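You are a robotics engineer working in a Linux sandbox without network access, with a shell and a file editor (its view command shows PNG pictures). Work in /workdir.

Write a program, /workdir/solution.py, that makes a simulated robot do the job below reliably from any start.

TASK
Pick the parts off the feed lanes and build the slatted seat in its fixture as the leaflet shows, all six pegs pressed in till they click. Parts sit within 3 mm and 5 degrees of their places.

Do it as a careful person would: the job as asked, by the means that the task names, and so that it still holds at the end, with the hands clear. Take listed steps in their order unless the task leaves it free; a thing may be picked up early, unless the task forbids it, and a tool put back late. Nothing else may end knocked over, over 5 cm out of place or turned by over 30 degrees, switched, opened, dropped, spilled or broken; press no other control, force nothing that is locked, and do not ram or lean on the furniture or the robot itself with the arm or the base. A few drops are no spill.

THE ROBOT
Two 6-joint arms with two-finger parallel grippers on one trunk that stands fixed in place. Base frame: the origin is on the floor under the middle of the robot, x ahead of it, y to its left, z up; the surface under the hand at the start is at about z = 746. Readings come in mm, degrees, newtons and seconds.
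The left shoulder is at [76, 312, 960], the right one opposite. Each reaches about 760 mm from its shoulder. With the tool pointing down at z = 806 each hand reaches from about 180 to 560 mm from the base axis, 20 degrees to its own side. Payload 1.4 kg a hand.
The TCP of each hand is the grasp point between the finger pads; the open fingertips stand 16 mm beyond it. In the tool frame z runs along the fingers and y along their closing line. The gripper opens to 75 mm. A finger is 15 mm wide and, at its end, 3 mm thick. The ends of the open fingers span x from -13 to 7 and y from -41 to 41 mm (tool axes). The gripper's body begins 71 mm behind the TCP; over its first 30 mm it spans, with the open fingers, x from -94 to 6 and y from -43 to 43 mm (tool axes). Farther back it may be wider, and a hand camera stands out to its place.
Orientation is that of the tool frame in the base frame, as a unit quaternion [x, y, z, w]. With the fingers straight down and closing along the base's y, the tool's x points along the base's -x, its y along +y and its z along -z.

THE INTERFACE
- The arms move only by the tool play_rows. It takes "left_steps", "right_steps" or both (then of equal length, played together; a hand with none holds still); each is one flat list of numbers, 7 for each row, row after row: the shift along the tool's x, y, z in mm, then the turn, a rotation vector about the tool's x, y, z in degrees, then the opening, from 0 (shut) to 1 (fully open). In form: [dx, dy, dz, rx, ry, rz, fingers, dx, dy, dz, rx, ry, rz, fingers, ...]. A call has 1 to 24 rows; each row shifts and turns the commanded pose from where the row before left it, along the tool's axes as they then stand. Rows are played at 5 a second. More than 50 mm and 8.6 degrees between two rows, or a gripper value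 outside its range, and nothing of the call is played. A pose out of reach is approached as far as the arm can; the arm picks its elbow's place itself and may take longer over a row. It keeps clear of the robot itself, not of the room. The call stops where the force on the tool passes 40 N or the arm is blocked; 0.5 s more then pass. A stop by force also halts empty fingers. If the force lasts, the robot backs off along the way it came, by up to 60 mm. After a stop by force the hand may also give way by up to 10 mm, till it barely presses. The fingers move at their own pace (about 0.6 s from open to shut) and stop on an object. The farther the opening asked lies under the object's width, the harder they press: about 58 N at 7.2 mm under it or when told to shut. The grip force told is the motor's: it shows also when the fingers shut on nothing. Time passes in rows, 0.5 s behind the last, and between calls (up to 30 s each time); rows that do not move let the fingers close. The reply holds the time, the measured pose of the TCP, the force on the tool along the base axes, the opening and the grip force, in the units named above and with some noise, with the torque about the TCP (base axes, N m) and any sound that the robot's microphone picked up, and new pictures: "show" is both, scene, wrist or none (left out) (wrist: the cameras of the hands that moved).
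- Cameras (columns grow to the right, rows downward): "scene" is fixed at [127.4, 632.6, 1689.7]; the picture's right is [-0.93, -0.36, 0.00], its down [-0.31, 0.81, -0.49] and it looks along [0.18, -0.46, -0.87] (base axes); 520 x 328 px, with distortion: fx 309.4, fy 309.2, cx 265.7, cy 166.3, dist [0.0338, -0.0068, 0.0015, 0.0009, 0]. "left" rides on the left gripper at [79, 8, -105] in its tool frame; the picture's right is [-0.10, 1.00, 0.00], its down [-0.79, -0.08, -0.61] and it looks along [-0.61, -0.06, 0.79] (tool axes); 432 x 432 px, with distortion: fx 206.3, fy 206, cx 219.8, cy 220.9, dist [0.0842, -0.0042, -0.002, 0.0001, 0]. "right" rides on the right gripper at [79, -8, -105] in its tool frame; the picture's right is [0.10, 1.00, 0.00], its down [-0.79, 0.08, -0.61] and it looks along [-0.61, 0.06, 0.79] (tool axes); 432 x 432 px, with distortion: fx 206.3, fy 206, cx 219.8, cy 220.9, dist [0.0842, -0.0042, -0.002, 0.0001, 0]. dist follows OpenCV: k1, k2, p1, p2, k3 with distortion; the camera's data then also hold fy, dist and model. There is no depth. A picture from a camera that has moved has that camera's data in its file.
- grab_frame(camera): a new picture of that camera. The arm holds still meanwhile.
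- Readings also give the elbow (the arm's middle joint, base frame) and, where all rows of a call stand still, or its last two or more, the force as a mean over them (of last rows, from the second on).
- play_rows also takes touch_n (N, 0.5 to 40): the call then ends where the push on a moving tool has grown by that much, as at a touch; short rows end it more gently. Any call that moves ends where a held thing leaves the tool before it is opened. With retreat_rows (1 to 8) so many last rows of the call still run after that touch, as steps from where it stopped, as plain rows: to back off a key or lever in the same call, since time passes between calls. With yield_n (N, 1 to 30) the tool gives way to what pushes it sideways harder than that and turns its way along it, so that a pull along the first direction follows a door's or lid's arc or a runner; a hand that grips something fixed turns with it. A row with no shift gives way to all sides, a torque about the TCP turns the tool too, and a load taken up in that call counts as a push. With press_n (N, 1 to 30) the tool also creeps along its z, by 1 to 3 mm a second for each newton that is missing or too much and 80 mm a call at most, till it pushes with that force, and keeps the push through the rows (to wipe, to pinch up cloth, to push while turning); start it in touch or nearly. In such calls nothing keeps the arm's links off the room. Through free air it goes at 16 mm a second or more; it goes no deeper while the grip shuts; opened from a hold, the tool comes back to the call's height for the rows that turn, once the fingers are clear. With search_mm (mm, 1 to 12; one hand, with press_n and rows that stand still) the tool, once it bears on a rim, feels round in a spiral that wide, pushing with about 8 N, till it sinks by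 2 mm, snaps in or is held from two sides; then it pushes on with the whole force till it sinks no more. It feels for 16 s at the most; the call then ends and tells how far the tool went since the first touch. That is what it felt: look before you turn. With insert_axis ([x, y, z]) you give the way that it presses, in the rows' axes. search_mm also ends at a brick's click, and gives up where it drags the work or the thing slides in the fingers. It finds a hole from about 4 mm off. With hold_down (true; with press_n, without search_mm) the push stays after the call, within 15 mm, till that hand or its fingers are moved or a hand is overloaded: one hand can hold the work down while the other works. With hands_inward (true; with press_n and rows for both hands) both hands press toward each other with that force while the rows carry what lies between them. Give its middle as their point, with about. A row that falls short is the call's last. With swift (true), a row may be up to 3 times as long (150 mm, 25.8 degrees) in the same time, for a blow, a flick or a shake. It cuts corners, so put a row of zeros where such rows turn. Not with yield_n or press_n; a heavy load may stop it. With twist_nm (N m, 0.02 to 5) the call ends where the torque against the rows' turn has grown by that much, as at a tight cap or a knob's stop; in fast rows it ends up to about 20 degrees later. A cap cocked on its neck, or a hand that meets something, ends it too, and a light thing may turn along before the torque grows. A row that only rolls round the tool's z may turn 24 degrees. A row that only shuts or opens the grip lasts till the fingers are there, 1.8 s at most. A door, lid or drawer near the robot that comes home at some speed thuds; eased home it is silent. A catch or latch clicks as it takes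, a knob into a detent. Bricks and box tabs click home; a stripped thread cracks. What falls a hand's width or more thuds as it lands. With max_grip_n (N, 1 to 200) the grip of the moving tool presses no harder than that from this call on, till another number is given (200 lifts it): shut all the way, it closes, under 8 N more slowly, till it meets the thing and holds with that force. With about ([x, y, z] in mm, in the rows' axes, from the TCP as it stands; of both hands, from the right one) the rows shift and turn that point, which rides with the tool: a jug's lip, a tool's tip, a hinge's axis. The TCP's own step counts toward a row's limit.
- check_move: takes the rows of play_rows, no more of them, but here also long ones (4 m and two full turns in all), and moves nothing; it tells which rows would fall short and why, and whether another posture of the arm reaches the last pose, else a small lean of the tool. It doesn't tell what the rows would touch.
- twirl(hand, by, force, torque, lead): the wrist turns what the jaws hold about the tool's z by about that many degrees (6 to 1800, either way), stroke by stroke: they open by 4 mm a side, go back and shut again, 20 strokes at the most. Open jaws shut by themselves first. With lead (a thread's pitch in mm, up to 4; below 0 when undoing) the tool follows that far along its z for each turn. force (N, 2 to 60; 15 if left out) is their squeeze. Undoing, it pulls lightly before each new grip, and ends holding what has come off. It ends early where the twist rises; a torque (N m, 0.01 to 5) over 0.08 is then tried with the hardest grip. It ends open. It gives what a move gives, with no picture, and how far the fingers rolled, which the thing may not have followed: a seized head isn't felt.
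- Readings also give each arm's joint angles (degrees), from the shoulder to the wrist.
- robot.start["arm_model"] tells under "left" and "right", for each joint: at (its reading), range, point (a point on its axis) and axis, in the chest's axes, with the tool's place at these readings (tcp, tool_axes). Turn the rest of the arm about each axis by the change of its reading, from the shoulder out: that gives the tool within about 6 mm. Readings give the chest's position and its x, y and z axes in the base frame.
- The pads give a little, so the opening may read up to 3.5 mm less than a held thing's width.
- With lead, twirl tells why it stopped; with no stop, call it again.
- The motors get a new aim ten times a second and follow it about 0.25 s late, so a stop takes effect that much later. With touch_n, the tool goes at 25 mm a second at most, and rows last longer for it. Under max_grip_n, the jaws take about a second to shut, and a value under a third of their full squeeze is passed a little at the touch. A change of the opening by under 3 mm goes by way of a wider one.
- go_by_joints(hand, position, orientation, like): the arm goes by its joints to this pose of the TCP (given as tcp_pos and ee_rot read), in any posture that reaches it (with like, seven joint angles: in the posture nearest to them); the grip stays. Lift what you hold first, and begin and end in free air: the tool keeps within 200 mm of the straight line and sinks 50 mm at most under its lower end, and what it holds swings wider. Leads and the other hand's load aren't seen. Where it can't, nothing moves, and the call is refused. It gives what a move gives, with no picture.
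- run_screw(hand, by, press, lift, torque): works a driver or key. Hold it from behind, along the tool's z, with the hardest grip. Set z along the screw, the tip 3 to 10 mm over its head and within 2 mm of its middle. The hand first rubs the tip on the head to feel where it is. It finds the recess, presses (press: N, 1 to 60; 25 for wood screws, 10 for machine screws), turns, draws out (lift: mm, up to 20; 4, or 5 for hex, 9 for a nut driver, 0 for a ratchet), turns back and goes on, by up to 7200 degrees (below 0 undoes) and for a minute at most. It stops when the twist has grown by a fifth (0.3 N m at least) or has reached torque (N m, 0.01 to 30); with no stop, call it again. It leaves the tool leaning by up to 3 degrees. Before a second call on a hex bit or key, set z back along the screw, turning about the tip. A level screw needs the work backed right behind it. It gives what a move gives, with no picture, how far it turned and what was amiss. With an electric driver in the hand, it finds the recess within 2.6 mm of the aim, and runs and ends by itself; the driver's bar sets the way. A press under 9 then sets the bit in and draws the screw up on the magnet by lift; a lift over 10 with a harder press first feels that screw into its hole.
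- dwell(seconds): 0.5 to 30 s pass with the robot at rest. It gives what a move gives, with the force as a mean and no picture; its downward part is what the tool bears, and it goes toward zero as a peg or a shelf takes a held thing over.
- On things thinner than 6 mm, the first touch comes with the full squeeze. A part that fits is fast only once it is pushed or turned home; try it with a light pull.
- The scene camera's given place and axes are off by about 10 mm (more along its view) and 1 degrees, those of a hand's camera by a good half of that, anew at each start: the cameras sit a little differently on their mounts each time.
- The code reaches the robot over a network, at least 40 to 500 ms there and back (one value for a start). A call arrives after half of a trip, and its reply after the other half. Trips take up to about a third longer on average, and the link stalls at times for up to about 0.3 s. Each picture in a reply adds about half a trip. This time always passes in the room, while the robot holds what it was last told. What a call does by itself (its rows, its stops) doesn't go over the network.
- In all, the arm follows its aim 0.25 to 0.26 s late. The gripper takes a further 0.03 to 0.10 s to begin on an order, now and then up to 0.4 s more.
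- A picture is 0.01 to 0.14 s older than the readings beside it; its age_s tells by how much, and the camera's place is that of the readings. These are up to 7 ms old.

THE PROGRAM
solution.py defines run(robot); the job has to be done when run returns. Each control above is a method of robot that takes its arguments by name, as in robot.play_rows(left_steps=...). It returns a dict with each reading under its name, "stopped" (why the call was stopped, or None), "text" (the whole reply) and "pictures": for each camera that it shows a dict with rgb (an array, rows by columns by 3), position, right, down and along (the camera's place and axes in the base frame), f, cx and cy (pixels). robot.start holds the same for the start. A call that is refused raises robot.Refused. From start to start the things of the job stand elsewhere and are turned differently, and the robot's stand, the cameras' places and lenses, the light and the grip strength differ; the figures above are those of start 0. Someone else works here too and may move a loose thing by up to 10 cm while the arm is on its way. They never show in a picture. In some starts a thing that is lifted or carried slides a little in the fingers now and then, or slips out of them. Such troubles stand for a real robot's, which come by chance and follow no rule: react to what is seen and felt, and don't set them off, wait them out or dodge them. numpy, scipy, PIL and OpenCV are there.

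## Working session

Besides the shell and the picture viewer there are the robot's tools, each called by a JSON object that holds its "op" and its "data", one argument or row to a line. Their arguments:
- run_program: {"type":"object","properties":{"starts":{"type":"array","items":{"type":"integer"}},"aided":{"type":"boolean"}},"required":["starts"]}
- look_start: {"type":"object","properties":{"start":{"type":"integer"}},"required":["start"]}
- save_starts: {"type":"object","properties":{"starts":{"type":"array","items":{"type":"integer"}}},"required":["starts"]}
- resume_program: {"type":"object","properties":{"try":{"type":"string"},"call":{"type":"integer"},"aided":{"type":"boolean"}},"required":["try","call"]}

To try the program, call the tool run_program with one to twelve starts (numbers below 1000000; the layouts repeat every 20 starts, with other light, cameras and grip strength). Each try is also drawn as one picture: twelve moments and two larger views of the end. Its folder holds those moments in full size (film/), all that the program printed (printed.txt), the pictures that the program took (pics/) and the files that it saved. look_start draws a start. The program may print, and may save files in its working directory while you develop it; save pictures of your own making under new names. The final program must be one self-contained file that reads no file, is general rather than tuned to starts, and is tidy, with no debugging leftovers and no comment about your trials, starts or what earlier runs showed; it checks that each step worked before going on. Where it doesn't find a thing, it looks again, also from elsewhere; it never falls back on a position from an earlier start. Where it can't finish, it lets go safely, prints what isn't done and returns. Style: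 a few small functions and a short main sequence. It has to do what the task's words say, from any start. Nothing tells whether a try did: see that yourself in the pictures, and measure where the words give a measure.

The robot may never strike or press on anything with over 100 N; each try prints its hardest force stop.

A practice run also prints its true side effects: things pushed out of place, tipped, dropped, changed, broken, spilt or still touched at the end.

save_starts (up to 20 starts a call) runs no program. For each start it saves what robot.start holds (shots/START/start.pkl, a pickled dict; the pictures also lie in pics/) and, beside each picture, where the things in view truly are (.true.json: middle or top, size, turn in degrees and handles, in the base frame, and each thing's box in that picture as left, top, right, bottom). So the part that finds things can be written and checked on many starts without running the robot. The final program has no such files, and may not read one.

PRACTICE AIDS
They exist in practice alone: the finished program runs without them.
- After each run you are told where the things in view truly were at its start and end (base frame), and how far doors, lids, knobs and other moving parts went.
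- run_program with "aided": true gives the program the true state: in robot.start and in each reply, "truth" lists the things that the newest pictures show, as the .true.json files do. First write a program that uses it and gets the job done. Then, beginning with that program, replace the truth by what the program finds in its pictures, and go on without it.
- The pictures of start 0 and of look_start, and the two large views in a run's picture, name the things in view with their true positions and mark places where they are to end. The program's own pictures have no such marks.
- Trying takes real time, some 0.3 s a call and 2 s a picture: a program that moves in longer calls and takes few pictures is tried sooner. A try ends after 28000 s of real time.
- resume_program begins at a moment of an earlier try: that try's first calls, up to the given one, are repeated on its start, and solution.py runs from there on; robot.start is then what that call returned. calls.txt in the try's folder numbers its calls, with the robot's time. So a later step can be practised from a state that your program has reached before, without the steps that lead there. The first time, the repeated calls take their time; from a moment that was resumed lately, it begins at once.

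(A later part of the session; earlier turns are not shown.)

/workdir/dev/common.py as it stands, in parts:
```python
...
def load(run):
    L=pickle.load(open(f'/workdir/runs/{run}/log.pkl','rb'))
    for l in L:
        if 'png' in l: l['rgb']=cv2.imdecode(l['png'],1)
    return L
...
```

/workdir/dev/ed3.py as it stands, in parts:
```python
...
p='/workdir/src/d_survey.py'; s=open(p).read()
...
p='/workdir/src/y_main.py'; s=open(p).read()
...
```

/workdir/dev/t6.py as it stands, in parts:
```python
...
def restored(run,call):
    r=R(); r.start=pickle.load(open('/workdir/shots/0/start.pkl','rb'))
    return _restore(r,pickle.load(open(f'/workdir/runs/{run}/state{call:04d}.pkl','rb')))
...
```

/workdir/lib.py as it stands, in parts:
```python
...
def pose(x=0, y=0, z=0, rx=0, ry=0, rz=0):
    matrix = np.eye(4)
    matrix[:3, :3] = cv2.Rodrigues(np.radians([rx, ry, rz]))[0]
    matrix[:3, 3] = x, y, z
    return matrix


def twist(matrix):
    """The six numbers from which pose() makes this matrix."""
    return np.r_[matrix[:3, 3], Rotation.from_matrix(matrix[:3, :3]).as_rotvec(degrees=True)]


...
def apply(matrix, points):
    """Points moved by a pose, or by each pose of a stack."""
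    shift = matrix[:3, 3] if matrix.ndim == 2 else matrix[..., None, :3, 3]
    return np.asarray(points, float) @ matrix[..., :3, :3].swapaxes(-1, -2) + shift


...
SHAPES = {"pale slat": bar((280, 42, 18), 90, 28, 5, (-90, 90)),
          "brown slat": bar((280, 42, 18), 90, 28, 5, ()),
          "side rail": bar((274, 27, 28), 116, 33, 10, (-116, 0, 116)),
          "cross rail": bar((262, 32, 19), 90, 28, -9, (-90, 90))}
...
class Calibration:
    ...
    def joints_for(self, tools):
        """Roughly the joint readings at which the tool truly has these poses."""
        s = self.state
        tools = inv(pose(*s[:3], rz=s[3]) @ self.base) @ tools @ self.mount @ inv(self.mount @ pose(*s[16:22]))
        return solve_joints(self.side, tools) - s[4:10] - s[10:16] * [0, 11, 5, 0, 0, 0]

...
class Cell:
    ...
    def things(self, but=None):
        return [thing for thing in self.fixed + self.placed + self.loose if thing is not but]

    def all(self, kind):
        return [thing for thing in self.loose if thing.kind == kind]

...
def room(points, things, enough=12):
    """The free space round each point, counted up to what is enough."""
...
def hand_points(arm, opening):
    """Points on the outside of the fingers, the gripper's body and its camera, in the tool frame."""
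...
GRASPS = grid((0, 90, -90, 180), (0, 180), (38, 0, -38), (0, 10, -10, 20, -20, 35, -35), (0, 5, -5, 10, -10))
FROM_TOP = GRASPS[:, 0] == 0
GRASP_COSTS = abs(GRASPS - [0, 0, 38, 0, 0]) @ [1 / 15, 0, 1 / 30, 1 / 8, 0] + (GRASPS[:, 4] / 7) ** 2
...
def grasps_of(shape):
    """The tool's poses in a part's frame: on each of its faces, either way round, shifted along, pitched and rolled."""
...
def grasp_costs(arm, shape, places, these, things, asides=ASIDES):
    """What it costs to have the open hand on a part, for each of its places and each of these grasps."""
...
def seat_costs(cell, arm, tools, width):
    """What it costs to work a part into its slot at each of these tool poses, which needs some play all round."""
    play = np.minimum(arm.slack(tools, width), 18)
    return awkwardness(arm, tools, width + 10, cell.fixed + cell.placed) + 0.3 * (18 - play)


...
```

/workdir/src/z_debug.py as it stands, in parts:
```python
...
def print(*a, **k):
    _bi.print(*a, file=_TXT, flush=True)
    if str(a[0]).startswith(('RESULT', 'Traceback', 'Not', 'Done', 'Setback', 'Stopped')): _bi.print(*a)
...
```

```bash
cd /workdir; cat dev/common.py; python3 - <<'EOF'
import pickle,numpy as np
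np.set_printoptions(suppress=True,precision=1,linewidth=200)
L=pickle.load(open('runs/030_start119/log.pkl','rb'))
for l in L:
    if l['n'] in list(range(24,33))+[38,39]: print(l['n'],l['arm'],l['joints'])
for s in (107,112,119):
    L=pickle.load(open(f'runs/030_start{s}/log.pkl','rb'))
    print(s,[(l['n'],l['arm'][0],round(l['joints'][2])) for l in L if l['joints'][2]<45])
EOF
grep -h "^plan" runs/030_start1{07,12,19}/trace.txt | cut -c1-200
```

```text
import sys,pickle,numpy as np,cv2
sys.path.insert(0,'/workdir')
import lib
from lib import *
np.set_printoptions(suppress=True,precision=2,linewidth=200)
def load(run):
    L=pickle.load(open(f'/workdir/runs/{run}/log.pkl','rb'))
    for l in L:
        if 'png' in l: l['rgb']=cv2.imdecode(l['png'],1)
    return L
def mkview(l,cov=None):
    K=l['lens']; v=View(dict(rgb=l['rgb'],f=K[0,0],fy=K[1,1],cx=K[0,2],cy=K[1,2],dist=l['dist']),l['pose'].copy(),spread(1.5,1.5,1.5,.3,.3,.3) if cov is None else cov)
    v.mask_hand(l['mount'],l['opening']); return v
def draw(view, things, sc=2):
    im = cv2.resize(view.rgb[..., ::-1].astype('u1'), None, fx=sc, fy=sc, interpolation=cv2.INTER_CUBIC)
    for th in things:
        m = match(view, th, things, 1)
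        if m:
            for p, z, w in zip(view.project(apply(view.seen_from(th), m[0])), m[1], m[3]):
                cv2.circle(im, tuple((((p + .5) * sc - .5) * 16).astype(int)), 14, (0, 200, 0) if w > 0 and norm(p - z) < .9 else (0, 0, 255), -1, cv2.LINE_AA, 4)
    return im
import json
def camera_of(p): return pose(*p["position"], *Rotation.from_matrix(np.array([p["right"], p["down"], p["along"]]).T).as_rotvec(degrees=True))
def nominal_mount(side):
    R=np.array([[-.104*side,.9945,0],[-.79,-.083*side,-.607],[-.604,-.063*side,.794]]).T
    return pose(79,8*side,-105,*Rotation.from_matrix(R).as_rotvec(degrees=True))
def picview(png,opening=75):
    p=json.load(open(png[:-4]+'.json')); p['rgb']=cv2.imread(png)[...,::-1]
    v=View(p,camera_of(p),spread(10,10,10,3,3,3)); v.mask_hand(nominal_mount(1 if 'left' in png else -1),opening); return v
24 left [ 29.4  70.8  29.1  73.6  91.7 -59.6]
25 left [ 29.1  72.6  29.3  71.   91.6 -60.1]
26 left [ 29.   76.   29.1  68.   91.7 -60. ]
27 left [ 29.1  68.4  33.2  68.9  91.9 -59.8]
28 left [ 29.2  68.3  38.8  64.7  91.9 -59.9]
29 left [ 29.3  70.2  40.5  61.   91.4 -59.9]
30 left [ 29.4  67.8  34.6  68.7  92.1 -59.8]
31 left [ 29.5  69.   37.4  65.6  92.5 -59.8]
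32 left [ 29.6  78.9  22.6  72.3  92.9 -60.3]
38 left [ 29.2  65.6  40.   65.4  92.  -60.1]
39 left [ 29.1  73.   29.4  71.6  91.9 -60.1]
107 [(1, 'r', 43), (2, 'r', 37), (12, 'r', 40), (13, 'r', 34), (14, 'r', 40), (18, 'l', 35), (19, 'l', 29), (20, 'l', 29), (38, 'l', 28), (42, 'r', 40), (43, 'r', 28), (44, 'r', 31), (79, 'r', 42), (80, 'r', 35), (81, 'r', 43), (86, 'l', 25), (89, 'l', 45), (107, 'l', 33), (108, 'l', 37), (109, 'l', 14), (110, 'l', 25), (111, 'l', 29), (112, 'l', 27)]
112 [(2, 'r', 41), (12, 'r', 25), (13, 'r', 36), (14, 'r', 43), (18, 'l', 34), (19, 'l', 31), (20, 'l', 29), (41, 'l', 28), (60, 'r', 31), (61, 'r', 33), (67, 'l', 15), (76, 'l', 40), (77, 'l', 41), (78, 'l', 38), (100, 'l', 36), (101, 'l', 40), (103, 'l', 39), (104, 'l', 44), (105, 'l', 29)]
119 [(1, 'r', 41), (2, 'r', 31), (12, 'r', 39), (13, 'r', 27), (14, 'r', 42), (18, 'l', 33), (19, 'l', 39), (20, 'l', 38), (24, 'l', 29), (25, 'l', 29), (26, 'l', 29), (27, 'l', 33), (28, 'l', 39), (29, 'l', 40), (30, 'l', 35), (31, 'l', 37), (32, 'l', 23), (38, 'l', 40), (39, 'l', 29), (72, 'r', 40), (73, 'r', 31), (74, 'r', 43), (79, 'l', 39), (88, 'l', 45), (90, 'l', 39), (114, 'l', 44), (119, 'r', 42), (120, 'r', 27), (125, 'l', 42), (126, 'l', 40), (127, 'l', 43), (128, 'r', 35), (129, 'r', 40), (130, 'r', 42), (134, 'r', 37), (137, 'l', 32), (141, 'r', 38), (142, 'r', 29), (143, 'r', 39), (147, 'l', 44), (148, 'l', 41), (149, 'l', 40), (153, 'r', 35), (154, 'r', 35), (155, 'r', 38), (159, 'l', 42), (160, 'l', 40), (161, 'l', 27), (165, 'r', 28), (167, 'r', 42), (173, 'l', 42)]
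plan [15.05  4.12 17.4 ] left [  0.13 208.47  39.83  45.24  -0.31   0.13] [-116.    0.  -90.] [ 0.  0. 38.  0.  0.] 0.7
plan [14.48 17.42] right [   0.14 -258.68   40.44   45.55   -0.14   -0.1 ] [ 0.  0. 90.] [ 0.  0. 38.  0. 10.] 6.5
plan [17.42] left [  0.02 479.54  40.89  45.17  -0.25  -0.36] [116.   0.  90.] [  0.   0. -38.   0.  10.] 3.7
plan [ 8.86 11.64] right [   0.24 -393.95   39.79   45.64   -0.21    0.08] [58.  0. 90.] [  0.   0.  38. -10.   0.] 0.6
plan [11.64] left [ -0.02 344.71  39.74  45.93  -0.2   -0.31] [-58.   0. -90.] [ 0.  0. 38.  0. 10.] 3.7
plan [0.96 0.96] right [   0.53 -200.33   39.03   45.51   -0.06   -0.08] [  0. -90.   0.] [ 0.  0. 38.  0.  0.] 0.6
plan [0.87] left [  0.47 266.36  39.27  45.13   0.23   0.18] [ 0. 90.  0.] [ 0.  0. 38.  0.  0.] 0.6
plan [0.92] left [ -0.53 191.08  39.01 -40.44  -4.35   2.19] [ 0. 90.  0.] [ 0.  0. 38.  0.  0.] 0.6
plan [2.18] left [ 19.34 217.65  48.45  -2.99 -16.87  19.94] [ 0. 90.  0.] [ 0.  0. 38. 10.  0.] 0.6
plan [0.92 4.57] right [   0.11 -330.26   37.45   45.3    -0.13    0.01] [-116.    0.   90.] [ 0.  0. 38.  0.  0.] 0.6
plan [4.57] left [  0.16 408.11  36.97  45.16  -0.1   -0.19] [116.   0. -90.] [  0.   0.  38. -20.  -5.] 0.9
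plan [12.93  4.07 17.63] left [ -0.28 208.3   40.89  45.68  -0.13   0.17] [  0.   0. -90.] [ 0.  0. 38.  0.  0.] 0.7
plan [12.93 17.65] right [   0.17 -258.76   40.11   45.44   -0.15   -0.17] [-116.    0.   90.] [ 0.  0. 38.  0. 10.] 5.0
plan [12.41  9.53] left [-115.47    2.8    12.47    1.09   -2.28   89.72] [116.   0.  90.] [  0. 180.  38.   0. -10.] 1.5
plan [11.64] left [ -0.23 479.15  40.62  44.77   0.01  -0.45] [-116.    0.  -90.] [ 0.  0. 38.  0. 10.] 3.7
plan [ 4.1  17.04] right [  -0.24 -394.3    40.11   45.37   -0.29    0.07] [-58.   0.  90.] [ 0.  0. 38.  0.  0.] 0.7
plan [17.05] left [ -0.11 343.73  40.26  45.1    0.03  -0.05] [ 58.   0. -90.] [ 0.  0. 38.  0.  5.] 11.8
plan [5.63] left [ 64.73 157.42  21.67  -9.33   2.07 146.01] [58.  0. 90.] [  0. 180.   0.   0.   0.] 0.6
plan [0.92 0.9 ] left [  0.25 266.98  39.25  45.27   0.11   0.03] [ 0. 90.  0.] [ 0.  0. 38.  0.  0.] 0.6
plan [0.92] right [   0.27 -200.38   39.23   45.1     0.05   -0.06] [  0. -90.   0.] [ 0.  0. 38.  0.  0.] 0.6
plan [0.92 3.17] right [   0.08 -330.4    37.73   45.24    0.08   -0.05] [-116.    0.   90.] [ 0.  0. 38.  0.  0.] 0.6
plan [3.17] left [ -0.11 407.49  37.34  45.52   0.07  -0.05] [116.   0. -90.] [  0.   0.  38. -10.  -5.] 0.9
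plan [11.73  1.85  1.65  1.07  1.14  3.82] left [162.22 -13.73  28.75  -0.74  -0.59  -0.  ] [-116.  -90.] 0 [30.  0.  0.  9.  0.]
plan [14.51  6.14 11.64] left [  0.12 208.28  40.5   45.57  -0.     0.15] [116.   0. -90.] [ 0.  0. 38.  0. -5.] 1.0
plan [15.46 12.95  7.23] left [  2.08 208.53  41.01  44.95  -0.16   0.03] [116.   0. -90.] [ 0.  0. 38.  0. -5.] 1.0
plan [14.51 12.26] left [ -0.23 478.71  40.52  45.43  -0.26  -0.14] [-116.    0.  -90.] [ 0.  0. 38.  0. 10.] 4.3
plan [14.51] right [   0.16 -258.7    40.28   45.38   -0.24   -0.1 ] [ 0.  0. 90.] [ 0.  0. 38.  0. 10.] 6.6
plan [ 4.05 16.98] right [   0.21 -394.     40.01   45.15   -0.05   -0.08] [-58.   0.  90.] [ 0.  0. 38.  0.  0.] 0.7
plan [16.86] left [  0.   344.29  39.8   45.6   -0.19  -0.03] [ 58.   0. -90.] [ 0.  0. 38.  0.  5.] 11.7
plan [18.52] left [ -0.25 343.81  39.84  45.51  -0.02   0.02] [ 58.   0. -90.] [  0.   0.  38. -10.  10.] 5.1
plan [6.56] left [ 57.58 162.65  20.62  -6.46   9.96 156.92] [58.  0. 90.] [  0. 180.   0.   0.   0.] 0.6
plan [0.92 0.9 ] left [  0.34 266.98  39.23  45.58  -0.02   0.  ] [ 0. 90.  0.] [ 0.  0. 38.  0.  0.] 0.6
plan [0.92] right [   0.33 -200.46   39.67   45.34    0.13   -0.15] [  0. -90.   0.] [ 0.  0. 38.  0.  0.] 0.6
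plan [0.92 3.14] right [   0.14 -330.29   37.63   45.06    0.24   -0.18] [-116.    0.   90.] [ 0.  0. 38.  0.  0.] 0.6
plan [3.13] left [  0.07 407.81  37.    45.66  -0.07  -0.02] [116.   0. -90.] [  0.   0.  38. -10.  -5.] 0.9
plan [4.16 1.06 1.69 1.18 1.08 7.43] left [160.83  12.83  28.48  -0.83   1.07  -0.02] [  0. -90.] 0 [30.  0.  0.  9.  0.]
plan [ 4.9   2.38  1.71  1.25  7.94 98.45] right [ 227.21 -211.67   29.48    0.25   -1.06   -0.  ] [-116.   90.] 20 [30.  0.  0.  9.  0.]
plan [  4.11   1.76   1.2    7.43 108.24] left [158.99 -29.07  28.57  -0.38   1.26   0.01] [116.  90.] 0 [30.  0.  0.  9.  0.]
```

```bash
cd /workdir; sed -n '115,122p;167,172p' runs/030_start119/calls.txt | cut -c1-600; ls runs/030_start119 | head -20; python3 - <<'EOF'
import pickle
s=pickle.load(open('/workdir/shots/19/start.pkl','rb'))
for j in s['arm_model']['left']['joints'] if 'joints' in s['arm_model']['left'] else s['arm_model']['left']: print(j)
EOF
```

```text
115 194.5 s play_rows
116 195.5 s play_rows
117 196.4 s play_rows
118 198.1 s play_rows
119 200.0 s play_rows
120 200.2 s grab_frame
121 202.6 s play_rows
122 204.7 s play_rows
167 270.2 s play_rows
168 271.9 s play_rows
169 273.6 s play_rows
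170 276.9 s play_rows
171 278.2 s play_rows
172 280.1 s play_rows
calls.txt
film
film.png
log.pkl
look001.jpg
look002.jpg
look003.jpg
look004.jpg
look005.jpg
look006.jpg
look007.jpg
look008.jpg
look009.jpg
look010.jpg
look011.jpg
look012.jpg
look013.jpg
look014.jpg
look015.jpg
look016.jpg
at
range
point
axis
slides
tcp
tool_axes
```

```bash
cd /workdir/dev; cat > p5.py <<'EOF'
from t6 import *
cell=restored('030_start119',49); arm=cell.arms[1]; kind='pale slat'
grasps=grasps_of(SHAPES[kind])[FROM_TOP]; G=GRASPS[FROM_TOP]
parts=cell.all(kind); places=np.array([p.pose for p in parts])
picks=grasp_costs(arm,SHAPES[kind],places,FROM_TOP,cell.things())
print([p.pose[1,3].round() for p in parts])
for way in (90,-90):
    slot=pose(116,0,9,rz=way); tools=slot@grasps
    seats=seat_costs(cell,arm,tools,42); j=arm.calibration.joints_for(tools)
    rm=room(apply(tools,hand_points(arm,52)),cell.fixed).min(1)
    for i in np.argsort(seats+picks.min(0)+GRASP_COSTS[FROM_TOP])[:14]:
        print(way,G[i],'pick',picks[:,i].round(1),'seat',seats[i].round(1),'room',rm[i].round(1),'g',GRASP_COSTS[FROM_TOP][i].round(1),j[i].round())
EOF
python3 p5.py
```

```text
[np.float64(-259.0), np.float64(208.0), np.float64(477.0)]
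90 [  0.   0. -38.   0.   0.] pick [200.    1.  194.7] seat 7.0 room 3.5 g 2.5 [ 19.  64.  54.  59.  90. 110.]
90 [0. 0. 0. 0. 0.] pick [200.    0.7 194.7] seat 10.1 room 3.5 g 1.3 [ 23.  69.  44.  64.  90. 114.]
90 [  0.   0. -38.   0.   5.] pick [200.    1.   29.6] seat 8.5 room 2.9 g 3.0 [ 20.  58.  66.  48.  92. 110.]
90 [  0.   0. -38.   0.  -5.] pick [200.    3.6 194.7] seat 7.9 room 2.9 g 3.0 [ 19.  72.  38.  72.  88. 109.]
90 [0. 0. 0. 0. 5.] pick [200.    1.   29.3] seat 12.0 room 2.9 g 1.8 [ 24.  62.  58.  52.  92. 114.]
90 [ 0.  0. 38. 10.  0.] pick [200.    1.3 194.7] seat 13.5 room 2.6 g 1.2 [ 24.  69.  46.  57.  81. 115.]
90 [  0.   0. -38.   0.  10.] pick [200.    1.6   3.7] seat 10.0 room 2.3 g 4.6 [ 21.  54.  75.  39.  94. 111.]
90 [  0.   0. -38. -10.   0.] pick [200.    0.6 194.7] seat 11.9 room 2.4 g 3.8 [ 23.  70.  42.  69.  99. 113.]
90 [ 0.  0.  0. 10.  5.] pick [200.    2.9  29.3] seat 11.9 room 2.1 g 3.0 [ 21.  59.  67.  43.  83. 112.]
90 [ 0.  0.  0.  0. 10.] pick [200.    1.5   3.7] seat 14.0 room 2.3 g 3.3 [ 25.  57.  68.  43.  94. 115.]
90 [  0.   0. -38. -10.   5.] pick [200.    0.9  29.7] seat 13.6 room 1.8 g 4.3 [ 23.  62.  56.  58. 101. 113.]
90 [ 0.  0. 38. 10.  5.] pick [200.    1.1  29. ] seat 17.4 room 2.1 g 1.8 [ 25.  63.  59.  46.  83. 116.]
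90 [ 0.  0.  0. 10.  0.] pick [200.    8.5 194.7] seat 9.6 room 2.6 g 2.5 [ 20.  65.  56.  53.  81. 111.]
90 [ 0.  0.  0. 10. 10.] pick [200.    2.1   5.6] seat 14.4 room 1.7 g 4.6 [ 22.  54.  76.  33.  85. 114.]
-90 [ 0.  0. 38.  0. -5.] pick [200.    1.  194.7] seat 4.6 room 2.9 g 0.5 [ 29.  71.  41.  61.  93. -60.]
-90 [  0.   0.  38. -10.   0.] pick [200.    0.6 194.7] seat 5.8 room 2.4 g 1.2 [ 26.  70.  42.  61.  81. -64.]
-90 [  0.   0.  38.   0. -10.] pick [200.    1.8 194.7] seat 5.9 room 2.3 g 2.0 [ 30.  64.  55.  49.  95. -60.]
-90 [  0.   0.  38. -10.  -5.] pick [200.    0.9 194.7] seat 7.6 room 1.8 g 1.8 [ 26.  63.  56.  49.  84. -62.]
-90 [  0.   0.   0. -10.  -5.] pick [200.    0.9 194.7] seat 7.6 room 1.8 g 3.0 [ 30.  69.  43.  55.  84. -58.]
-90 [  0.   0.  38. -20.   0.] pick [200.    0.6 194.7] seat 8.4 room 1.6 g 2.5 [ 22.  63.  55.  51.  72. -66.]
-90 [  0.   0.   0.   0. -10.] pick [200.    3.1 194.7] seat 6.2 room 2.3 g 3.3 [ 34.  72.  40.  58.  96. -56.]
-90 [  0.   0.   0. -20.   0.] pick [200.    0.6 194.7] seat 8.5 room 1.6 g 3.8 [ 26.  69.  45.  55.  72. -62.]
-90 [  0.   0.  38. -10. -10.] pick [200.    1.5 194.7] seat 9.6 room 1.3 g 3.3 [ 27.  57.  66.  40.  86. -61.]
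-90 [  0.   0.  38. -20.  -5.] pick [200.    0.9 194.7] seat 10.6 room 1.1 g 3.0 [ 23.  58.  66.  40.  74. -64.]
-90 [  0.   0.  38. -20.   5.] pick [200.    0.9  66.5] seat 11.5 room 1.1 g 3.0 [ 22.  71.  38.  64.  70. -68.]
-90 [  0.   0.   0. -10. -10.] pick [200.    1.5 194.7] seat 9.6 room 1.3 g 4.6 [ 31.  63.  57.  44.  87. -57.]
-90 [  0.   0.   0. -20.  -5.] pick [200.    0.9 194.7] seat 10.6 room 1.1 g 4.3 [ 27.  62.  58.  43.  75. -60.]
-90 [  0.   0. -38. -10. -10.] pick [200.    1.5 194.7] seat 9.7 room 1.3 g 5.8 [ 34.  70.  42.  51.  88. -54.]
```

```bash
cd /workdir; sed -n '/checkpoint 49 /,/checkpoint 88 /p' runs/030_start110/trace.txt | sed -n '/^hover/,$p' | cut -c1-330; echo; sed -n '/checkpoint 78 /,/checkpoint 134 /p' runs/030_start112/trace.txt | sed -n '/^in hand/,$p'| cut -c1-200
```

```text
hover [ 0.05  0.5  14.75  0.24 -0.17  0.04]
  [call 76 t=200.0] the right tool went since the first touch: [-0.8, 2.2, -4.7] | stopped in row 2 (right hand): it sank and bears again, or is held from two sides; the commanded pose is now the measured one
searched [ 2.31  1.15  3.48 -0.63 -1.05 -0.62] rt=361
  [call 77 t=217.8] the right tool went since the first touch: [0.0, -0.1, -0.6]
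searched [ 2.47 -0.08  1.39 -1.04 -1.93 -0.79] rt=392
  bear 1 8.0 [ 3.07  1.02  0.6  -1.2  -1.93 -0.63] [-0.5  0.1 16.2]
  bear 1 15.0 [ 4.38  2.65  0.68 -2.16 -2.1  -0.31] [ 0.7  1.7 18.1]
  bear 1 -8.25 [ 2.01 -0.79  0.55  0.09 -1.28 -0.61] [-5.9  0.3 14.3]
  bear 1 -15.25 [ 2.08 -1.15  0.98  1.85 -0.8  -0.59] [-6.9 -1.5 15. ]
  bear 1 -22.25 [ 1.67 -1.98  1.3   2.89 -0.71 -0.65] [-8.1  0.8 14.8]
  bear 0 -8.5 [ 2.12 -0.44  0.34 -0.56 -2.57 -0.62] [-0.9  2.3 15.3]
relaxed [ 2.55 -0.14  0.67 -0.57 -2.89 -0.7 ] [-2.7 -0.2  9.7]
  look26 right t=236.7 rt=423 cpu=45 c=88 innov [ 0.6  0.1  0.7  0.   0.  -0. ] fi0.87/279 st0.96/33 pa0.97/191 le1.00/87 pe1.00/21 pe0.96/69 pe0.84/66 pe0.88/33
seen [ 2.02 -1.74  4.17 -1.1  -1.96 -0.84] 0.8762934575449888
  refind pale slat [ 2.02 -1.64  4.17  0.22 -1.94 -0.81] 0.48 0.88 JUMP
placed pale slat [ 2.02 -1.64  4.17  0.22 -1.94 -0.81] 0.8762934575449888 true [ 2.  2. 14.] yaw 89.0 tilt 2
Setback: a pale slat does not lie in its place.
== checkpoint 88 setback rt=425

in hand [-0.85 -0.25  1.28  2.29  0.75 -0.22]
    settled 2 [ 0.84 -0.97  1.13 -0.02 -0.06  0.37]
  refind pale slat [ 0.08  0.03  0.28 -0.64 -0.07  0.09] 0.79 0.79 
  look31 right t=210.2 rt=386 cpu=50 c=100 innov [ 1.   0.   0.5  0.3  0.2 -0.1] fi0.90/174 pa0.89/163 le0.98/101 pa*0.98/80
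    settled 1 [-0.7   1.26 -0.94 -0.41 -0.44 -0.14]
  refind pale slat [ 0.02  0.03  0.23 -0.48 -0.12  0.04] 0.8 0.8 
  look32 right t=212.5 rt=391 cpu=51 c=102 innov [-0.2 -0.1  0.2  0.1 -0.  -0.1] fi0.97/104 pa0.92/135 le0.98/101 pa*1.00/80
    settled 2 [-0.39  0.47 -0.73  0.06 -0.1  -0.11]
hover [-0.41 -2.04 13.33  0.06  0.09 -0.12]
down [ 1.34 -3.26  7.94 -0.1  -0.23 -0.19] [-1.4 -0.3  4.3]
  bear 1 8.0 [ 3.06 -1.2   7.71 -1.39 -0.69  0.14] [0.1 1.7 6.2]
  bear 1 15.0 [ 2.93 -0.31  7.45 -2.51 -1.    0.13] [1.4 0.8 5.3]
  bear 1 22.0 [ 3.27  2.78  6.38 -3.64 -1.17 -0.04] [3.  0.1 2.7]
  bear 1 -8.25 [ 1.64 -0.88  2.02  1.18 -0.75 -0.46] [-3.9 -2.4  3.2]
  bear 1 -15.25 [ 1.31 -1.39  1.78  2.15 -0.13 -0.64] [-7.3 -2.8  5.5]
  bear 1 -22.25 [ 1.42 -1.62  1.36  3.5  -0.2  -0.36] [-5.9 -2.2  5.1]
  bear 0 -8.5 [ 2.28  0.77  2.17  0.9  -2.38  0.28] [2.2 1.8 6.7]
  bear 0 -15.5 [ 1.36 -0.21  2.27  0.57 -3.33  0.25] [2.  2.8 5.9]
  bear 0 -22.5 [ 0.83 -0.64  2.19  0.38 -4.75  0.41] [1.8 3.8 5.6]
  bear 0 8.75 [ 3.47  1.71  2.25  1.51 -0.31 -0.8 ] [ 0.  -3.8  5.8]
  bear 1 -9.0 [ 1.54 -0.72  2.29  1.5  -0.78 -0.77] [-0.2  3.4  6.3]
  bear 1 -16.0 [ 1.4  -1.26  1.69  2.3  -0.62 -0.77] [-6.2 -1.4  5.1]
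  bear 1 -23.0 [ 1.55 -1.48  1.24  3.66 -0.39 -0.75] [-7.8 -3.3  6.7]
  bear 1 9.25 [ 3.32  2.07  1.64  0.83 -2.01 -0.15] [3.7 0.4 6.9]
  bear 1 16.25 [ 3.31  2.31  1.41 -0.46 -2.47 -0.06] [5.1 1.6 5.6]
  bear 1 23.25 [ 3.75  2.97  1.55 -1.74 -2.63 -0.16] [7.9 0.3 3.8]
  bear 0 -9.5 [ 1.58 -0.9   0.87 -0.45 -2.02 -0.58] [-2.4 -1.6  4.9]
  bear 0 -16.5 [ 1.37 -1.08  0.93 -0.31 -2.95 -0.2 ] [0.2 2.6 6.2]
  bear 0 -23.5 [ 1.22 -0.9   0.82  0.06 -4.76  0.24] [1.4 4.3 5.2]
  bear 0 9.75 [ 3.62  1.7   0.53  1.44 -0.08 -0.98] [-0.6 -3.4  5.8]
  bear 0 16.75 [ 4.05  2.    0.69  1.94  1.34 -1.05] [-0.9 -5.3  6.8]
  bear 1 -10.0 [ 1.81 -0.98  0.56  1.66 -0.59 -0.46] [-0.5  2.2  7.6]
  bear 1 -17.0 [ 1.69 -1.31  0.07  2.54 -0.52 -0.44] [-5.6 -1.9  6.2]
relaxed [ 2.95  0.52  0.87  2.62 -0.76 -0.26] [1.3 2.1 0.3]
  look33 right t=262.0 rt=459 cpu=52 c=134 innov [ 0.5  0.4  0.5  0.2 -0.  -0.1] fi0.88/249 pa0.94/161 pa0.91/170 le0.98/101
seen [ 2.75 -0.33  3.79  1.18 -2.   -0.23] 0.8155004940619349
  refind pale slat [ 2.8  -0.53  3.47 -0.76 -2.15 -0.27] 0.63 0.82 JUMP
placed pale slat [ 2.8  -0.53  3.47 -0.76 -2.15 -0.27] 0.8155004940619349 true [-116.    3.   14.] yaw 90.0 tilt 2
Setback: a pale slat does not lie in its place.
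== checkpoint 134 setback rt=460
```

```bash
cd /workdir; sed -n '/checkpoint 284 /,/checkpoint 488 /p' runs/030_start107/trace.txt | grep -v "^  bear" | cut -c1-260
```

```text
== checkpoint 284 side rail rt=795
plan [0.87] left [  0.47 266.36  39.27  45.13   0.23   0.18] [ 0. 90.  0.] [ 0.  0. 38.  0.  0.] 0.6
    settled 2 [ 0.4   1.24 -0.22  0.04  0.04 -0.09]
  look57 left t=458.1 rt=807 cpu=71 c=289 innov [-0.8  0.9 -1.2 -0.1 -0.   0.2] fi1.00/43 st0.84/35 pa0.84/28 br0.51/21 br1.00/6 cr0.82/207 si0.17/147 le0.96/100
  refind side rail [-0.07 -7.01 12.46  0.11 -0.1  -0.22] 0.13 0.64 JUMP
  look58 left t=458.1 rt=810 cpu=72 c=290 innov [0.1 0.2 0.  0.  0.  0. ] fi1.00/43 st0.88/35 pa1.00/28 br0.60/21 br1.00/6 cr0.84/206 si0.72/81 le0.96/100
    settled 1 [ 0.32 -1.76  0.58  0.03 -0.09  0.21]
  look59 left t=460.3 rt=812 cpu=72 c=292 innov [ 0.1  0.  -0.2 -0.  -0.  -0. ] fi0.71/7 st0.72/33 pa0.90/14 br0.44/17 cr0.91/200 si0.77/72 le0.96/100
  refind side rail [-3.65 -2.41 -8.   -5.14  2.17 -0.25] 0.61 0.67 
  look60 left t=460.3 rt=815 cpu=73 c=293 innov [ 0.   0.1  0.  -0.  -0.   0. ] fi0.71/7 st0.72/33 pa0.90/14 br0.51/17 cr0.93/200 si0.72/73 le0.96/100
    settled 3 [ 0.26  0.57 -1.32  0.26 -0.13 -0.21]
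    settled 1 [-0.25 -0.25  0.05 -0.35 -0.13  0.04]
at grasp [ 0.25  0.25 -0.05  0.35  0.13 -0.04]
opening 27.6
  refind side rail [-13.87  -0.03 -10.83  -0.24   1.97  -0.56] 0.19 0.61 JUMP
  look61 left t=470.4 rt=826 cpu=74 c=302 innov [-0.1 -0.1  0.3 -0.  -0.  -0.1] fi0.93/49 st0.70/33 pa0.77/16 pa0.80/34 br0.56/22 cr0.91/86 le0.96/100 si*0.74/74
in hand [12.98  0.5   9.69  0.78  1.24  0.52]
    settled 2 [ 0.12  0.12  1.35 -0.17  0.15 -0.34]
  refind side rail [-5.5   0.04  0.84  0.1   0.13  0.05] 0.52 0.51 
  look62 left t=475.7 rt=835 cpu=75 c=306 innov [ 1.   0.4 -0.1  0.1  0.1 -0.1] fi0.83/114 st0.86/23 pa0.92/36 pa0.80/117 pa0.94/43 br0.46/91 br0.96/89 si0.88/105 le0.96/100 pe0.72/20 si*0.66/74
    settled 2 [ 0.89  0.83 -0.8  -0.03  0.13  0.31]
  refind side rail [-0.13 -0.07  0.42 -0.35 -0.27  0.05] 0.62 0.61 
  look63 left t=478.5 rt=842 cpu=76 c=309 innov [ 0.3  0.5  0.1  0.  -0.  -0.1] fi0.83/93 st0.93/15 pa0.91/33 pa0.74/115 pa0.92/24 br0.38/79 br0.95/98 si0.95/57 le0.96/100 pe0.88/36 si*0.77/78
    settled 7 [-1.03 -0.2  -1.4   0.2  -0.19 -0.11]
hover [-1.09  0.31 12.59  0.2   0.2  -0.1 ]
down [ 2.35  0.07 10.49 -0.25 -0.7   0.  ] [-0.4 -0.7  5.9]
relaxed [ 2.48  6.73 11.76 -3.81 -2.73  1.28] [ 4.3 -1.3 -2.5]
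  refind side rail [-7.16  0.21  1.65  0.42  2.51  0.11] 0.46 0.61 JUMP
  look64 left t=532.6 rt=1214 cpu=77 c=350 innov [-0.4 -0.2  0.   0.1 -0.3  0.1] fi0.93/72 st0.95/13 pa0.83/29 pa0.71/114 pa0.88/18 br0.66/49 br0.93/98 si0.92/40 le0.96/100 pe0.93/38 si*0.79/63
retry side rail [ 0. 90.]
    settled 2 [ 1.29  0.77  1.12  0.11  0.2  -0.07]
  refind side rail [-3.5  -0.19 -1.53 -0.19  1.17 -0.07] 0.49 0.5 
  look65 left t=536.9 rt=1221 cpu=78 c=354 innov [ 0.8  0.5  0.7 -0.   0.  -0.1] fi0.82/119 st0.99/27 pa0.90/31 pa0.75/118 pa0.97/45 br0.41/99 br0.99/76 si0.89/111 le0.96/100 pe0.73/21 si*0.64/63
    settled 1 [1.58 0.13 0.53 0.24 0.08 0.2 ]
  refind side rail [-6.57 -0.23 -1.27 -0.14  1.41 -0.17] 0.54 0.55 
  look66 left t=538.8 rt=1225 cpu=79 c=356 innov [ 0.4  0.6  0.1  0.   0.1 -0. ] fi0.85/92 st0.93/15 pa0.86/29 pa0.77/117 pa0.95/34 br0.49/88 br0.92/84 si0.67/62 le0.96/100 pe0.92/37 si*0.71/64
    settled 1 [ 0.17 -0.71  0.08  0.03  0.06 -0.08]
hover [ 0.19  0.72 14.09  0.03 -0.06 -0.08]
down [ 2.1   0.05 11.06 -0.19 -0.39 -0.09] [-0.3  0.8  6.4]
relaxed [ 4.92  3.16 11.24 -3.84 -1.27  0.2 ] [ 1.3 -1.5 -0.6]
  refind side rail [ 9.55 -0.05  0.37 -0.02  0.04 -0.14] 0.58 0.59 
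  look67 left t=588.5 rt=1554 cpu=80 c=391 innov [-1.  -0.2 -0.9  0.2 -0.2  0.1] fi0.92/66 st0.91/15 pa0.96/27 pa0.75/116 pa0.90/19 br0.66/51 br0.93/91 si0.96/43 le0.96/100 pe0.85/31 si*0.77/63
retry side rail [ 0. 90.]
    settled 3 [ 0.88 -0.   -0.54  0.08  0.02  0.09]
  refind side rail [-6.02  0.05 -0.15  0.02  0.15  0.02] 0.48 0.53 
  look68 left t=593.7 rt=1566 cpu=81 c=396 innov [ 0.8  0.7  0.3 -0.1  0.1 -0.2] fi0.81/117 st0.89/26 pa0.94/31 pa0.76/117 pa0.96/43 br0.42/96 br0.96/76 si0.91/103 le0.96/100 pe0.87/24 si*0.63/64
    settled 2 [ 0.14 -0.11 -1.29  0.22 -0.05  0.02]
  refind side rail [-2.96 -0.1   0.08 -0.18 -0.02 -0.05] 0.58 0.58 
  look69 left t=596.4 rt=1571 cpu=81 c=399 innov [0.6 0.2 0.1 0.1 0.1 0. ] fi0.84/92 st0.93/15 pa0.90/29 pa0.76/116 pa0.93/27 br0.69/79 br0.94/89 si0.72/50 le0.96/100 pe0.96/36 si*0.77/64
    settled 2 [-0.14  0.52  0.33  0.13 -0.03 -0.11]
hover [-0.17 -0.47 14.32  0.14  0.04 -0.1 ]
down [ 2.27 -1.45 11.31 -0.08 -0.41 -0.11] [0.9 0.8 6.5]
relaxed [ 6.78 -5.12 12.6   4.14 -2.34 -1.01] [ 0.   1.4 -0.9]
  refind side rail [-3.81 -0.16 -0.46 -0.55  2.34 -0.11] 0.58 0.61 
  look70 left t=642.6 rt=1883 cpu=82 c=432 innov [0.4 0.4 0.4 0.1 0.1 0.1] fi0.70/94 st0.97/13 pa0.84/25 pa0.74/112 pa0.90/18 br0.60/50 br0.93/87 si0.94/25 le0.96/100 pe0.86/41 si*0.76/62
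retry side rail [ 0. 90.]
Setback: a side rail does not go into its place.
== checkpoint 433 setback rt=1886
put down 0.2639053687286543 [  0.   200.69  39.45 -45.     0.     0.  ]
    settled 2 [ 0.27 -0.35 -1.43 -0.3   0.03  0.13]
  refind side rail [-4.91 -0.89 -3.87 -1.58  5.04 -0.49] 0.58 0.56 
  look71 left t=651.5 rt=1899 cpu=84 c=438 innov [ 0.2  0.8 -0.  -0.5 -0.5 -0.2] fi0.96/135 st0.87/68 pa0.98/41 pa0.87/83 pa0.96/45 br0.74/57 br0.97/43 si0.92/184 cr0.80/229 le0.96/100 pe0.85/85 pe0.92/78 si*0.76/65
    settled 5 [ 0.23  0.19 -1.44 -0.01 -0.06 -0.11]
  look72 left t=663.1 rt=1917 cpu=84 c=448 innov [-0.7 -0.3  0.8  0.1 -0.3 -0. ] fi0.91/78 st0.89/86 pa0.92/143 pa0.78/180 pa0.90/106 br0.62/120 br0.88/125 si0.92/195 cr0.81/229 le0.96/100 pe0.83/85 pe0.91/79 si0.38/99
  refind side rail [ 0.51  1.82 -8.55  5.63 -4.41 -0.91] 0.34 0.48 JUMP
  look73 left t=663.1 rt=1919 cpu=85 c=449 innov [-0.1 -0.1  0.2 -0.  -0.1 -0. ] fi0.92/86 st0.89/84 pa0.91/145 pa0.85/181 pa0.90/106 br0.61/120 br0.89/126 si0.94/195 cr0.80/229 le0.96/100 pe0.85/85 pe0.91/79 si0.58/97
== checkpoint 451 side rail rt=1923
plan [0.92] left [ -0.53 191.08  39.01 -40.44  -4.35   2.19] [ 0. 90.  0.] [ 0.  0. 38.  0.  0.] 0.6
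    settled 2 [ 0.71 -0.8  -0.49 -0.02  0.19 -0.34]
  look74 left t=672.8 rt=1929 cpu=86 c=455 innov [ 0.5  0.5 -0.5 -0.3 -0.1 -0.2] fi0.77/80 st0.91/81 pa0.86/143 pa0.69/178 pa0.90/87 br0.74/102 br0.87/153 si0.91/198 cr0.89/179 cr0.64/14 le0.96/100 pe0.83/76 pe0.93/74 si0.48/91
  refind side rail [-0.26  2.88 -5.   -6.68 -4.17  0.43] 0.42 0.36 
  look75 left t=672.8 rt=1931 cpu=87 c=456 innov [ 0.1  0.1 -0.  -0.  -0.  -0. ] fi0.75/80 st0.91/81 pa0.85/143 pa0.67/178 pa0.93/88 br0.67/98 br0.88/153 si0.93/198 cr0.87/179 cr0.64/14 le0.96/100 pe0.84/76 pe0.92/74 si0.51/91
Setback: a side rail is no longer where it was seen.
== checkpoint 456 setback rt=1931
  look76 right t=679.9 rt=1937 cpu=87 c=460 innov [-0.   0.3 -0.8 -0.3 -0.   0.3] fi0.77/296 st0.99/131 pa0.95/45 pa0.92/126 pa0.87/185 br0.90/157 br0.83/59 si0.86/196 cr0.98/214 le0.96/100 pe0.91/71 pe0.91/68 pe0.80/61 pe0.84/42 pe0.65/53
  look77 right t=682.5 rt=1940 cpu=88 c=462 innov [ 0.1  0.1 -0.   0.  -0.2  0.1] fi0.78/287 st0.99/110 pa0.95/87 pa0.90/189 pa0.90/170 br0.92/174 br0.89/114 si0.83/190 cr0.98/163 le0.96/100 pe0.88/52 pe0.88/64 pe0.82/41 pe0.76/44
  look78 right t=685.7 rt=1944 cpu=89 c=464 innov [-1.1  0.7  1.  -0.  -0.1 -0.1] fi0.92/267 st0.93/115 pa0.90/154 pa0.82/191 pa0.83/141 br0.91/170 br0.92/153 si0.89/105 cr0.78/67 le0.96/100 pe0.99/92 pe0.84/48 pe0.28/13
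  look79 right t=692.2 rt=1952 cpu=92 c=466 innov [ 1.3  1.1 -0.9 -0.2  0.5  0.1] fi0.96/41 st1.00/128 pa1.00/30 si0.93/17 le0.96/100 pe0.94/76 pe0.86/81 pe0.94/71 pe0.94/71
  look80 right t=695.0 rt=1955 cpu=92 c=468 innov [ 0.3 -0.5 -1.2 -0.   0.1  0.1] fi0.57/34 st0.91/110 pa0.81/15 cr1.00/23 le0.96/100 pe0.91/91 pe0.50/6 pe0.96/79
  look81 right t=700.5 rt=1960 cpu=93 c=470 innov [-0.4 -0.5 -0.1  0.2 -0.1 -0. ] st1.00/20 cr0.97/101 le0.96/100 pe0.75/48
  look82 left t=708.2 rt=1966 cpu=93 c=473 innov [ 0.5  1.2 -1.2  0.1 -0.1 -0.1] fi0.54/158 st0.68/46 pa0.75/32 pa0.84/101 br0.83/65 br1.00/10 cr0.92/156 le0.96/100 pe0.58/12
  look83 left t=710.4 rt=1969 cpu=93 c=475 innov [ 0.6  0.7  0.9  0.   0.  -0.1] fi0.82/176 st0.86/76 pa0.72/67 pa0.80/123 pa0.88/128 br0.80/130 br0.87/75 cr0.97/92 le0.96/100 pe0.85/59 pe0.12/8
  look84 left t=712.9 rt=1973 cpu=94 c=477 innov [ 0.1 -0.4  1.6 -0.2  0.1 -0. ] fi0.91/210 st0.92/121 pa0.98/82 pa0.85/202 pa0.68/134 br0.61/165 br0.95/166 si0.82/156 cr0.50/61 le0.96/100 pe0.91/43 pe0.80/10
  look85 left t=718.2 rt=1980 cpu=96 c=479 innov [-1.2 -0.1 -0.  -0.3 -0.2 -0. ] fi0.93/50 st0.98/138 pa0.95/75 le0.96/100 pe0.74/93 pe0.84/72 pe0.87/71 pe0.96/72 pe0.20/30
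  moved [-2.33  0.2  -1.96  0.01 -0.48 -0.03]
  look86 left t=720.5 rt=1984 cpu=96 c=482 innov [-0.4  2.3  0.3 -0.7 -0.1 -0.1] fi0.42/20 st0.92/107 pa0.74/10 le0.96/100 pe0.86/92 pe0.87/90 pe0.30/57
  look87 left t=726.1 rt=1988 cpu=97 c=484 innov [-0.4 -0.8  0.2  0.3 -0.  -0.1] st0.86/37 cr1.00/7 le0.96/100 pe0.78/78 pe0.21/55
stray side rail [414, 418, 232, 234, 242, 242, 255, 258] (array([ 19.46, 217.47,  48.37,  -2.2 , -16.66,  20.13]), np.float64(0.87))
  look88 left t=740.9 rt=2014 cpu=106 c=486 innov [ 0.8  0.9 -0.1  0.   0.  -0.2] fi0.89/150 st0.99/33 pa0.80/99 pa0.79/169 pa0.74/104 br0.49/128 br0.92/118 si0.88/104 cr1.00/54 le0.96/100 pe0.81/95 pe0.85/76
  look89 left t=744.8 rt=2019 cpu=107 c=488 innov [-1.5  0.1  0.4  0.1 -0.3 -0. ] fi0.76/120 st0.95/158 pa1.00/10 pa0.88/113 br0.82/50 cr0.95/48 le0.96/100 pe0.50/12 pe0.82/78 pe0.82/28 pe0.95/28 pe0.35/36
stray side rail [314, 312, 196, 198, 181, 180, 188, 199] (array([ 19.34, 217.65,  48.45,  -2.99, -16.87,  19.94]), np.float64(0.84))
! stray side rail [ 19.34 217.65  48.45  -2.99 -16.87  19.94] 0.8392757092650129 true [ 20. 218.  48.] yaw 21.0 tilt 17
stock [0, 0, 0, 0, 0]
== checkpoint 488 side rail rt=2028
```

```bash
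cd /workdir; cat vw.py; python3 vw.py v/a.png 0.8 2 runs/030_start107/look057.jpg runs/030_start107/look059.jpg runs/030_start107/look061.jpg runs/030_start107/look063.jpg; cd dev; python3 - <<'EOF'
from common import *
L=load('030_start107')
for l in L:
    if l['n'] in (16,30,40,50,55,56,57,58,59,61):
        print(l['n'],[(t['name'][:12],t['centre'],t.get('yaw'),t.get('tilt')) for t in l['truth'] if 'side' in t['name']],[twist(t[1]).round(1) for t in l['things'] if t[0]=='side rail'])
EOF
```

```text
import sys,cv2,numpy as np
# usage: vw.py out scale cols files...
out,sc,cols=sys.argv[1],float(sys.argv[2]),int(sys.argv[3])
ims=[]
for f in sys.argv[4:]:
    crop=None
    if ':' in f: f,c=f.split(':'); crop=[int(x) for x in c.split(',')]
    im=cv2.imread(f)
    if crop: im=im[crop[1]:crop[3],crop[0]:crop[2]]
    ims.append(cv2.resize(im,None,fx=sc,fy=sc,interpolation=cv2.INTER_CUBIC if sc>1 else cv2.INTER_AREA))
h=max(i.shape[0] for i in ims);w=max(i.shape[1] for i in ims)
rows=(len(ims)+cols-1)//cols
c=np.zeros((rows*h,cols*w,3),np.uint8)
for k,i in enumerate(ims): c[k//cols*h:k//cols*h+i.shape[0],k%cols*w:k%cols*w+i.shape[1]]=i
cv2.imwrite(out,c)
16 [('square side ', [430.0, 317.0, 789.0], 0.0, 45), ('square side ', [430.0, -150.0, 789.0], 0.0, 45)] [array([   0.6, -200.7,   40.4,   45.8,    0.5,   -0.1])]
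30 [('square side ', [430.0, 317.0, 789.0], 0.0, 45), ('square side ', [430.0, -150.0, 789.0], 0.0, 45)] [array([   0.6, -200.3,   39. ,   45.5,   -0. ,   -0.1]), array([  0.3, 267. ,  39. ,  45.3,  -0. ,  -0. ])]
40 [('square side ', [432.0, 311.0, 782.0], 0.0, 135), ('square side ', [430.0, -150.0, 789.0], 0.0, 45)] [array([   0.6, -200.3,   39. ,   45.5,   -0. ,   -0.1]), array([  0.4, 266.8,  39.1,  45.1,   0.1,   0. ])]
50 [('square side ', [432.0, 311.0, 782.0], 0.0, 135), ('square side ', [430.0, -150.0, 789.0], 0.0, 45)] [array([   0.5, -200.3,   39. ,   45.5,   -0.1,   -0.1]), array([  0.4, 266.3,  39.3,  44.9,   0.3,   0.2])]
55 [('square side ', [432.0, 311.0, 782.0], 0.0, 135), ('square side ', [429.0, -40.0, 806.0], 0.0, 1)] [array([  0.5, 266.4,  39.3,  45.1,   0.2,   0.2]), array([ -10.6,   17.7,  168.1, -101. , -110.8,  -39.2])]
56 [('square side ', [432.0, 311.0, 782.0], 0.0, 135), ('square side ', [430.0, -40.0, 777.0], 0.0, 0)] [array([ -0.2, -89.8,  27.9,   0.9,   0.6,  -0.1]), array([  0.5, 266.4,  39.3,  45.1,   0.2,   0.2])]
57 [('square side ', [432.0, 311.0, 782.0], 0.0, 135), ('square side ', [430.0, -40.0, 777.0], 0.0, 0)] [array([  0., -90.,  27.,   0.,   0.,   0.]), array([  0.7, 266.1,  39. ,  45.1,   0.2,   0.2])]
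58 [('square side ', [432.0, 311.0, 782.0], 0.0, 135), ('square side ', [430.0, -40.0, 777.0], 0.0, 0)] [array([  0., -90.,  27.,   0.,   0.,   0.]), array([  0.2, 251.9,  43.2,  44.6,   0.4,  -0. ])]
59 [('square side ', [432.0, 311.0, 782.0], 0.0, 135), ('square side ', [430.0, -40.0, 777.0], 0.0, 0)] [array([  0., -90.,  27.,   0.,   0.,   0.]), array([  0.6, 252.2,  43.2,  44.2,   0.3,  -0. ])]
61 [('square side ', [430.0, 311.0, 862.0], 0.0, 132), ('square side ', [430.0, -40.0, 777.0], 0.0, 0)] [array([  0., -90.,  27.,   0.,   0.,   0.]), array([  -2.5,    2.7,  171.5, -109. ,  -99.9,  -35.6])]
```

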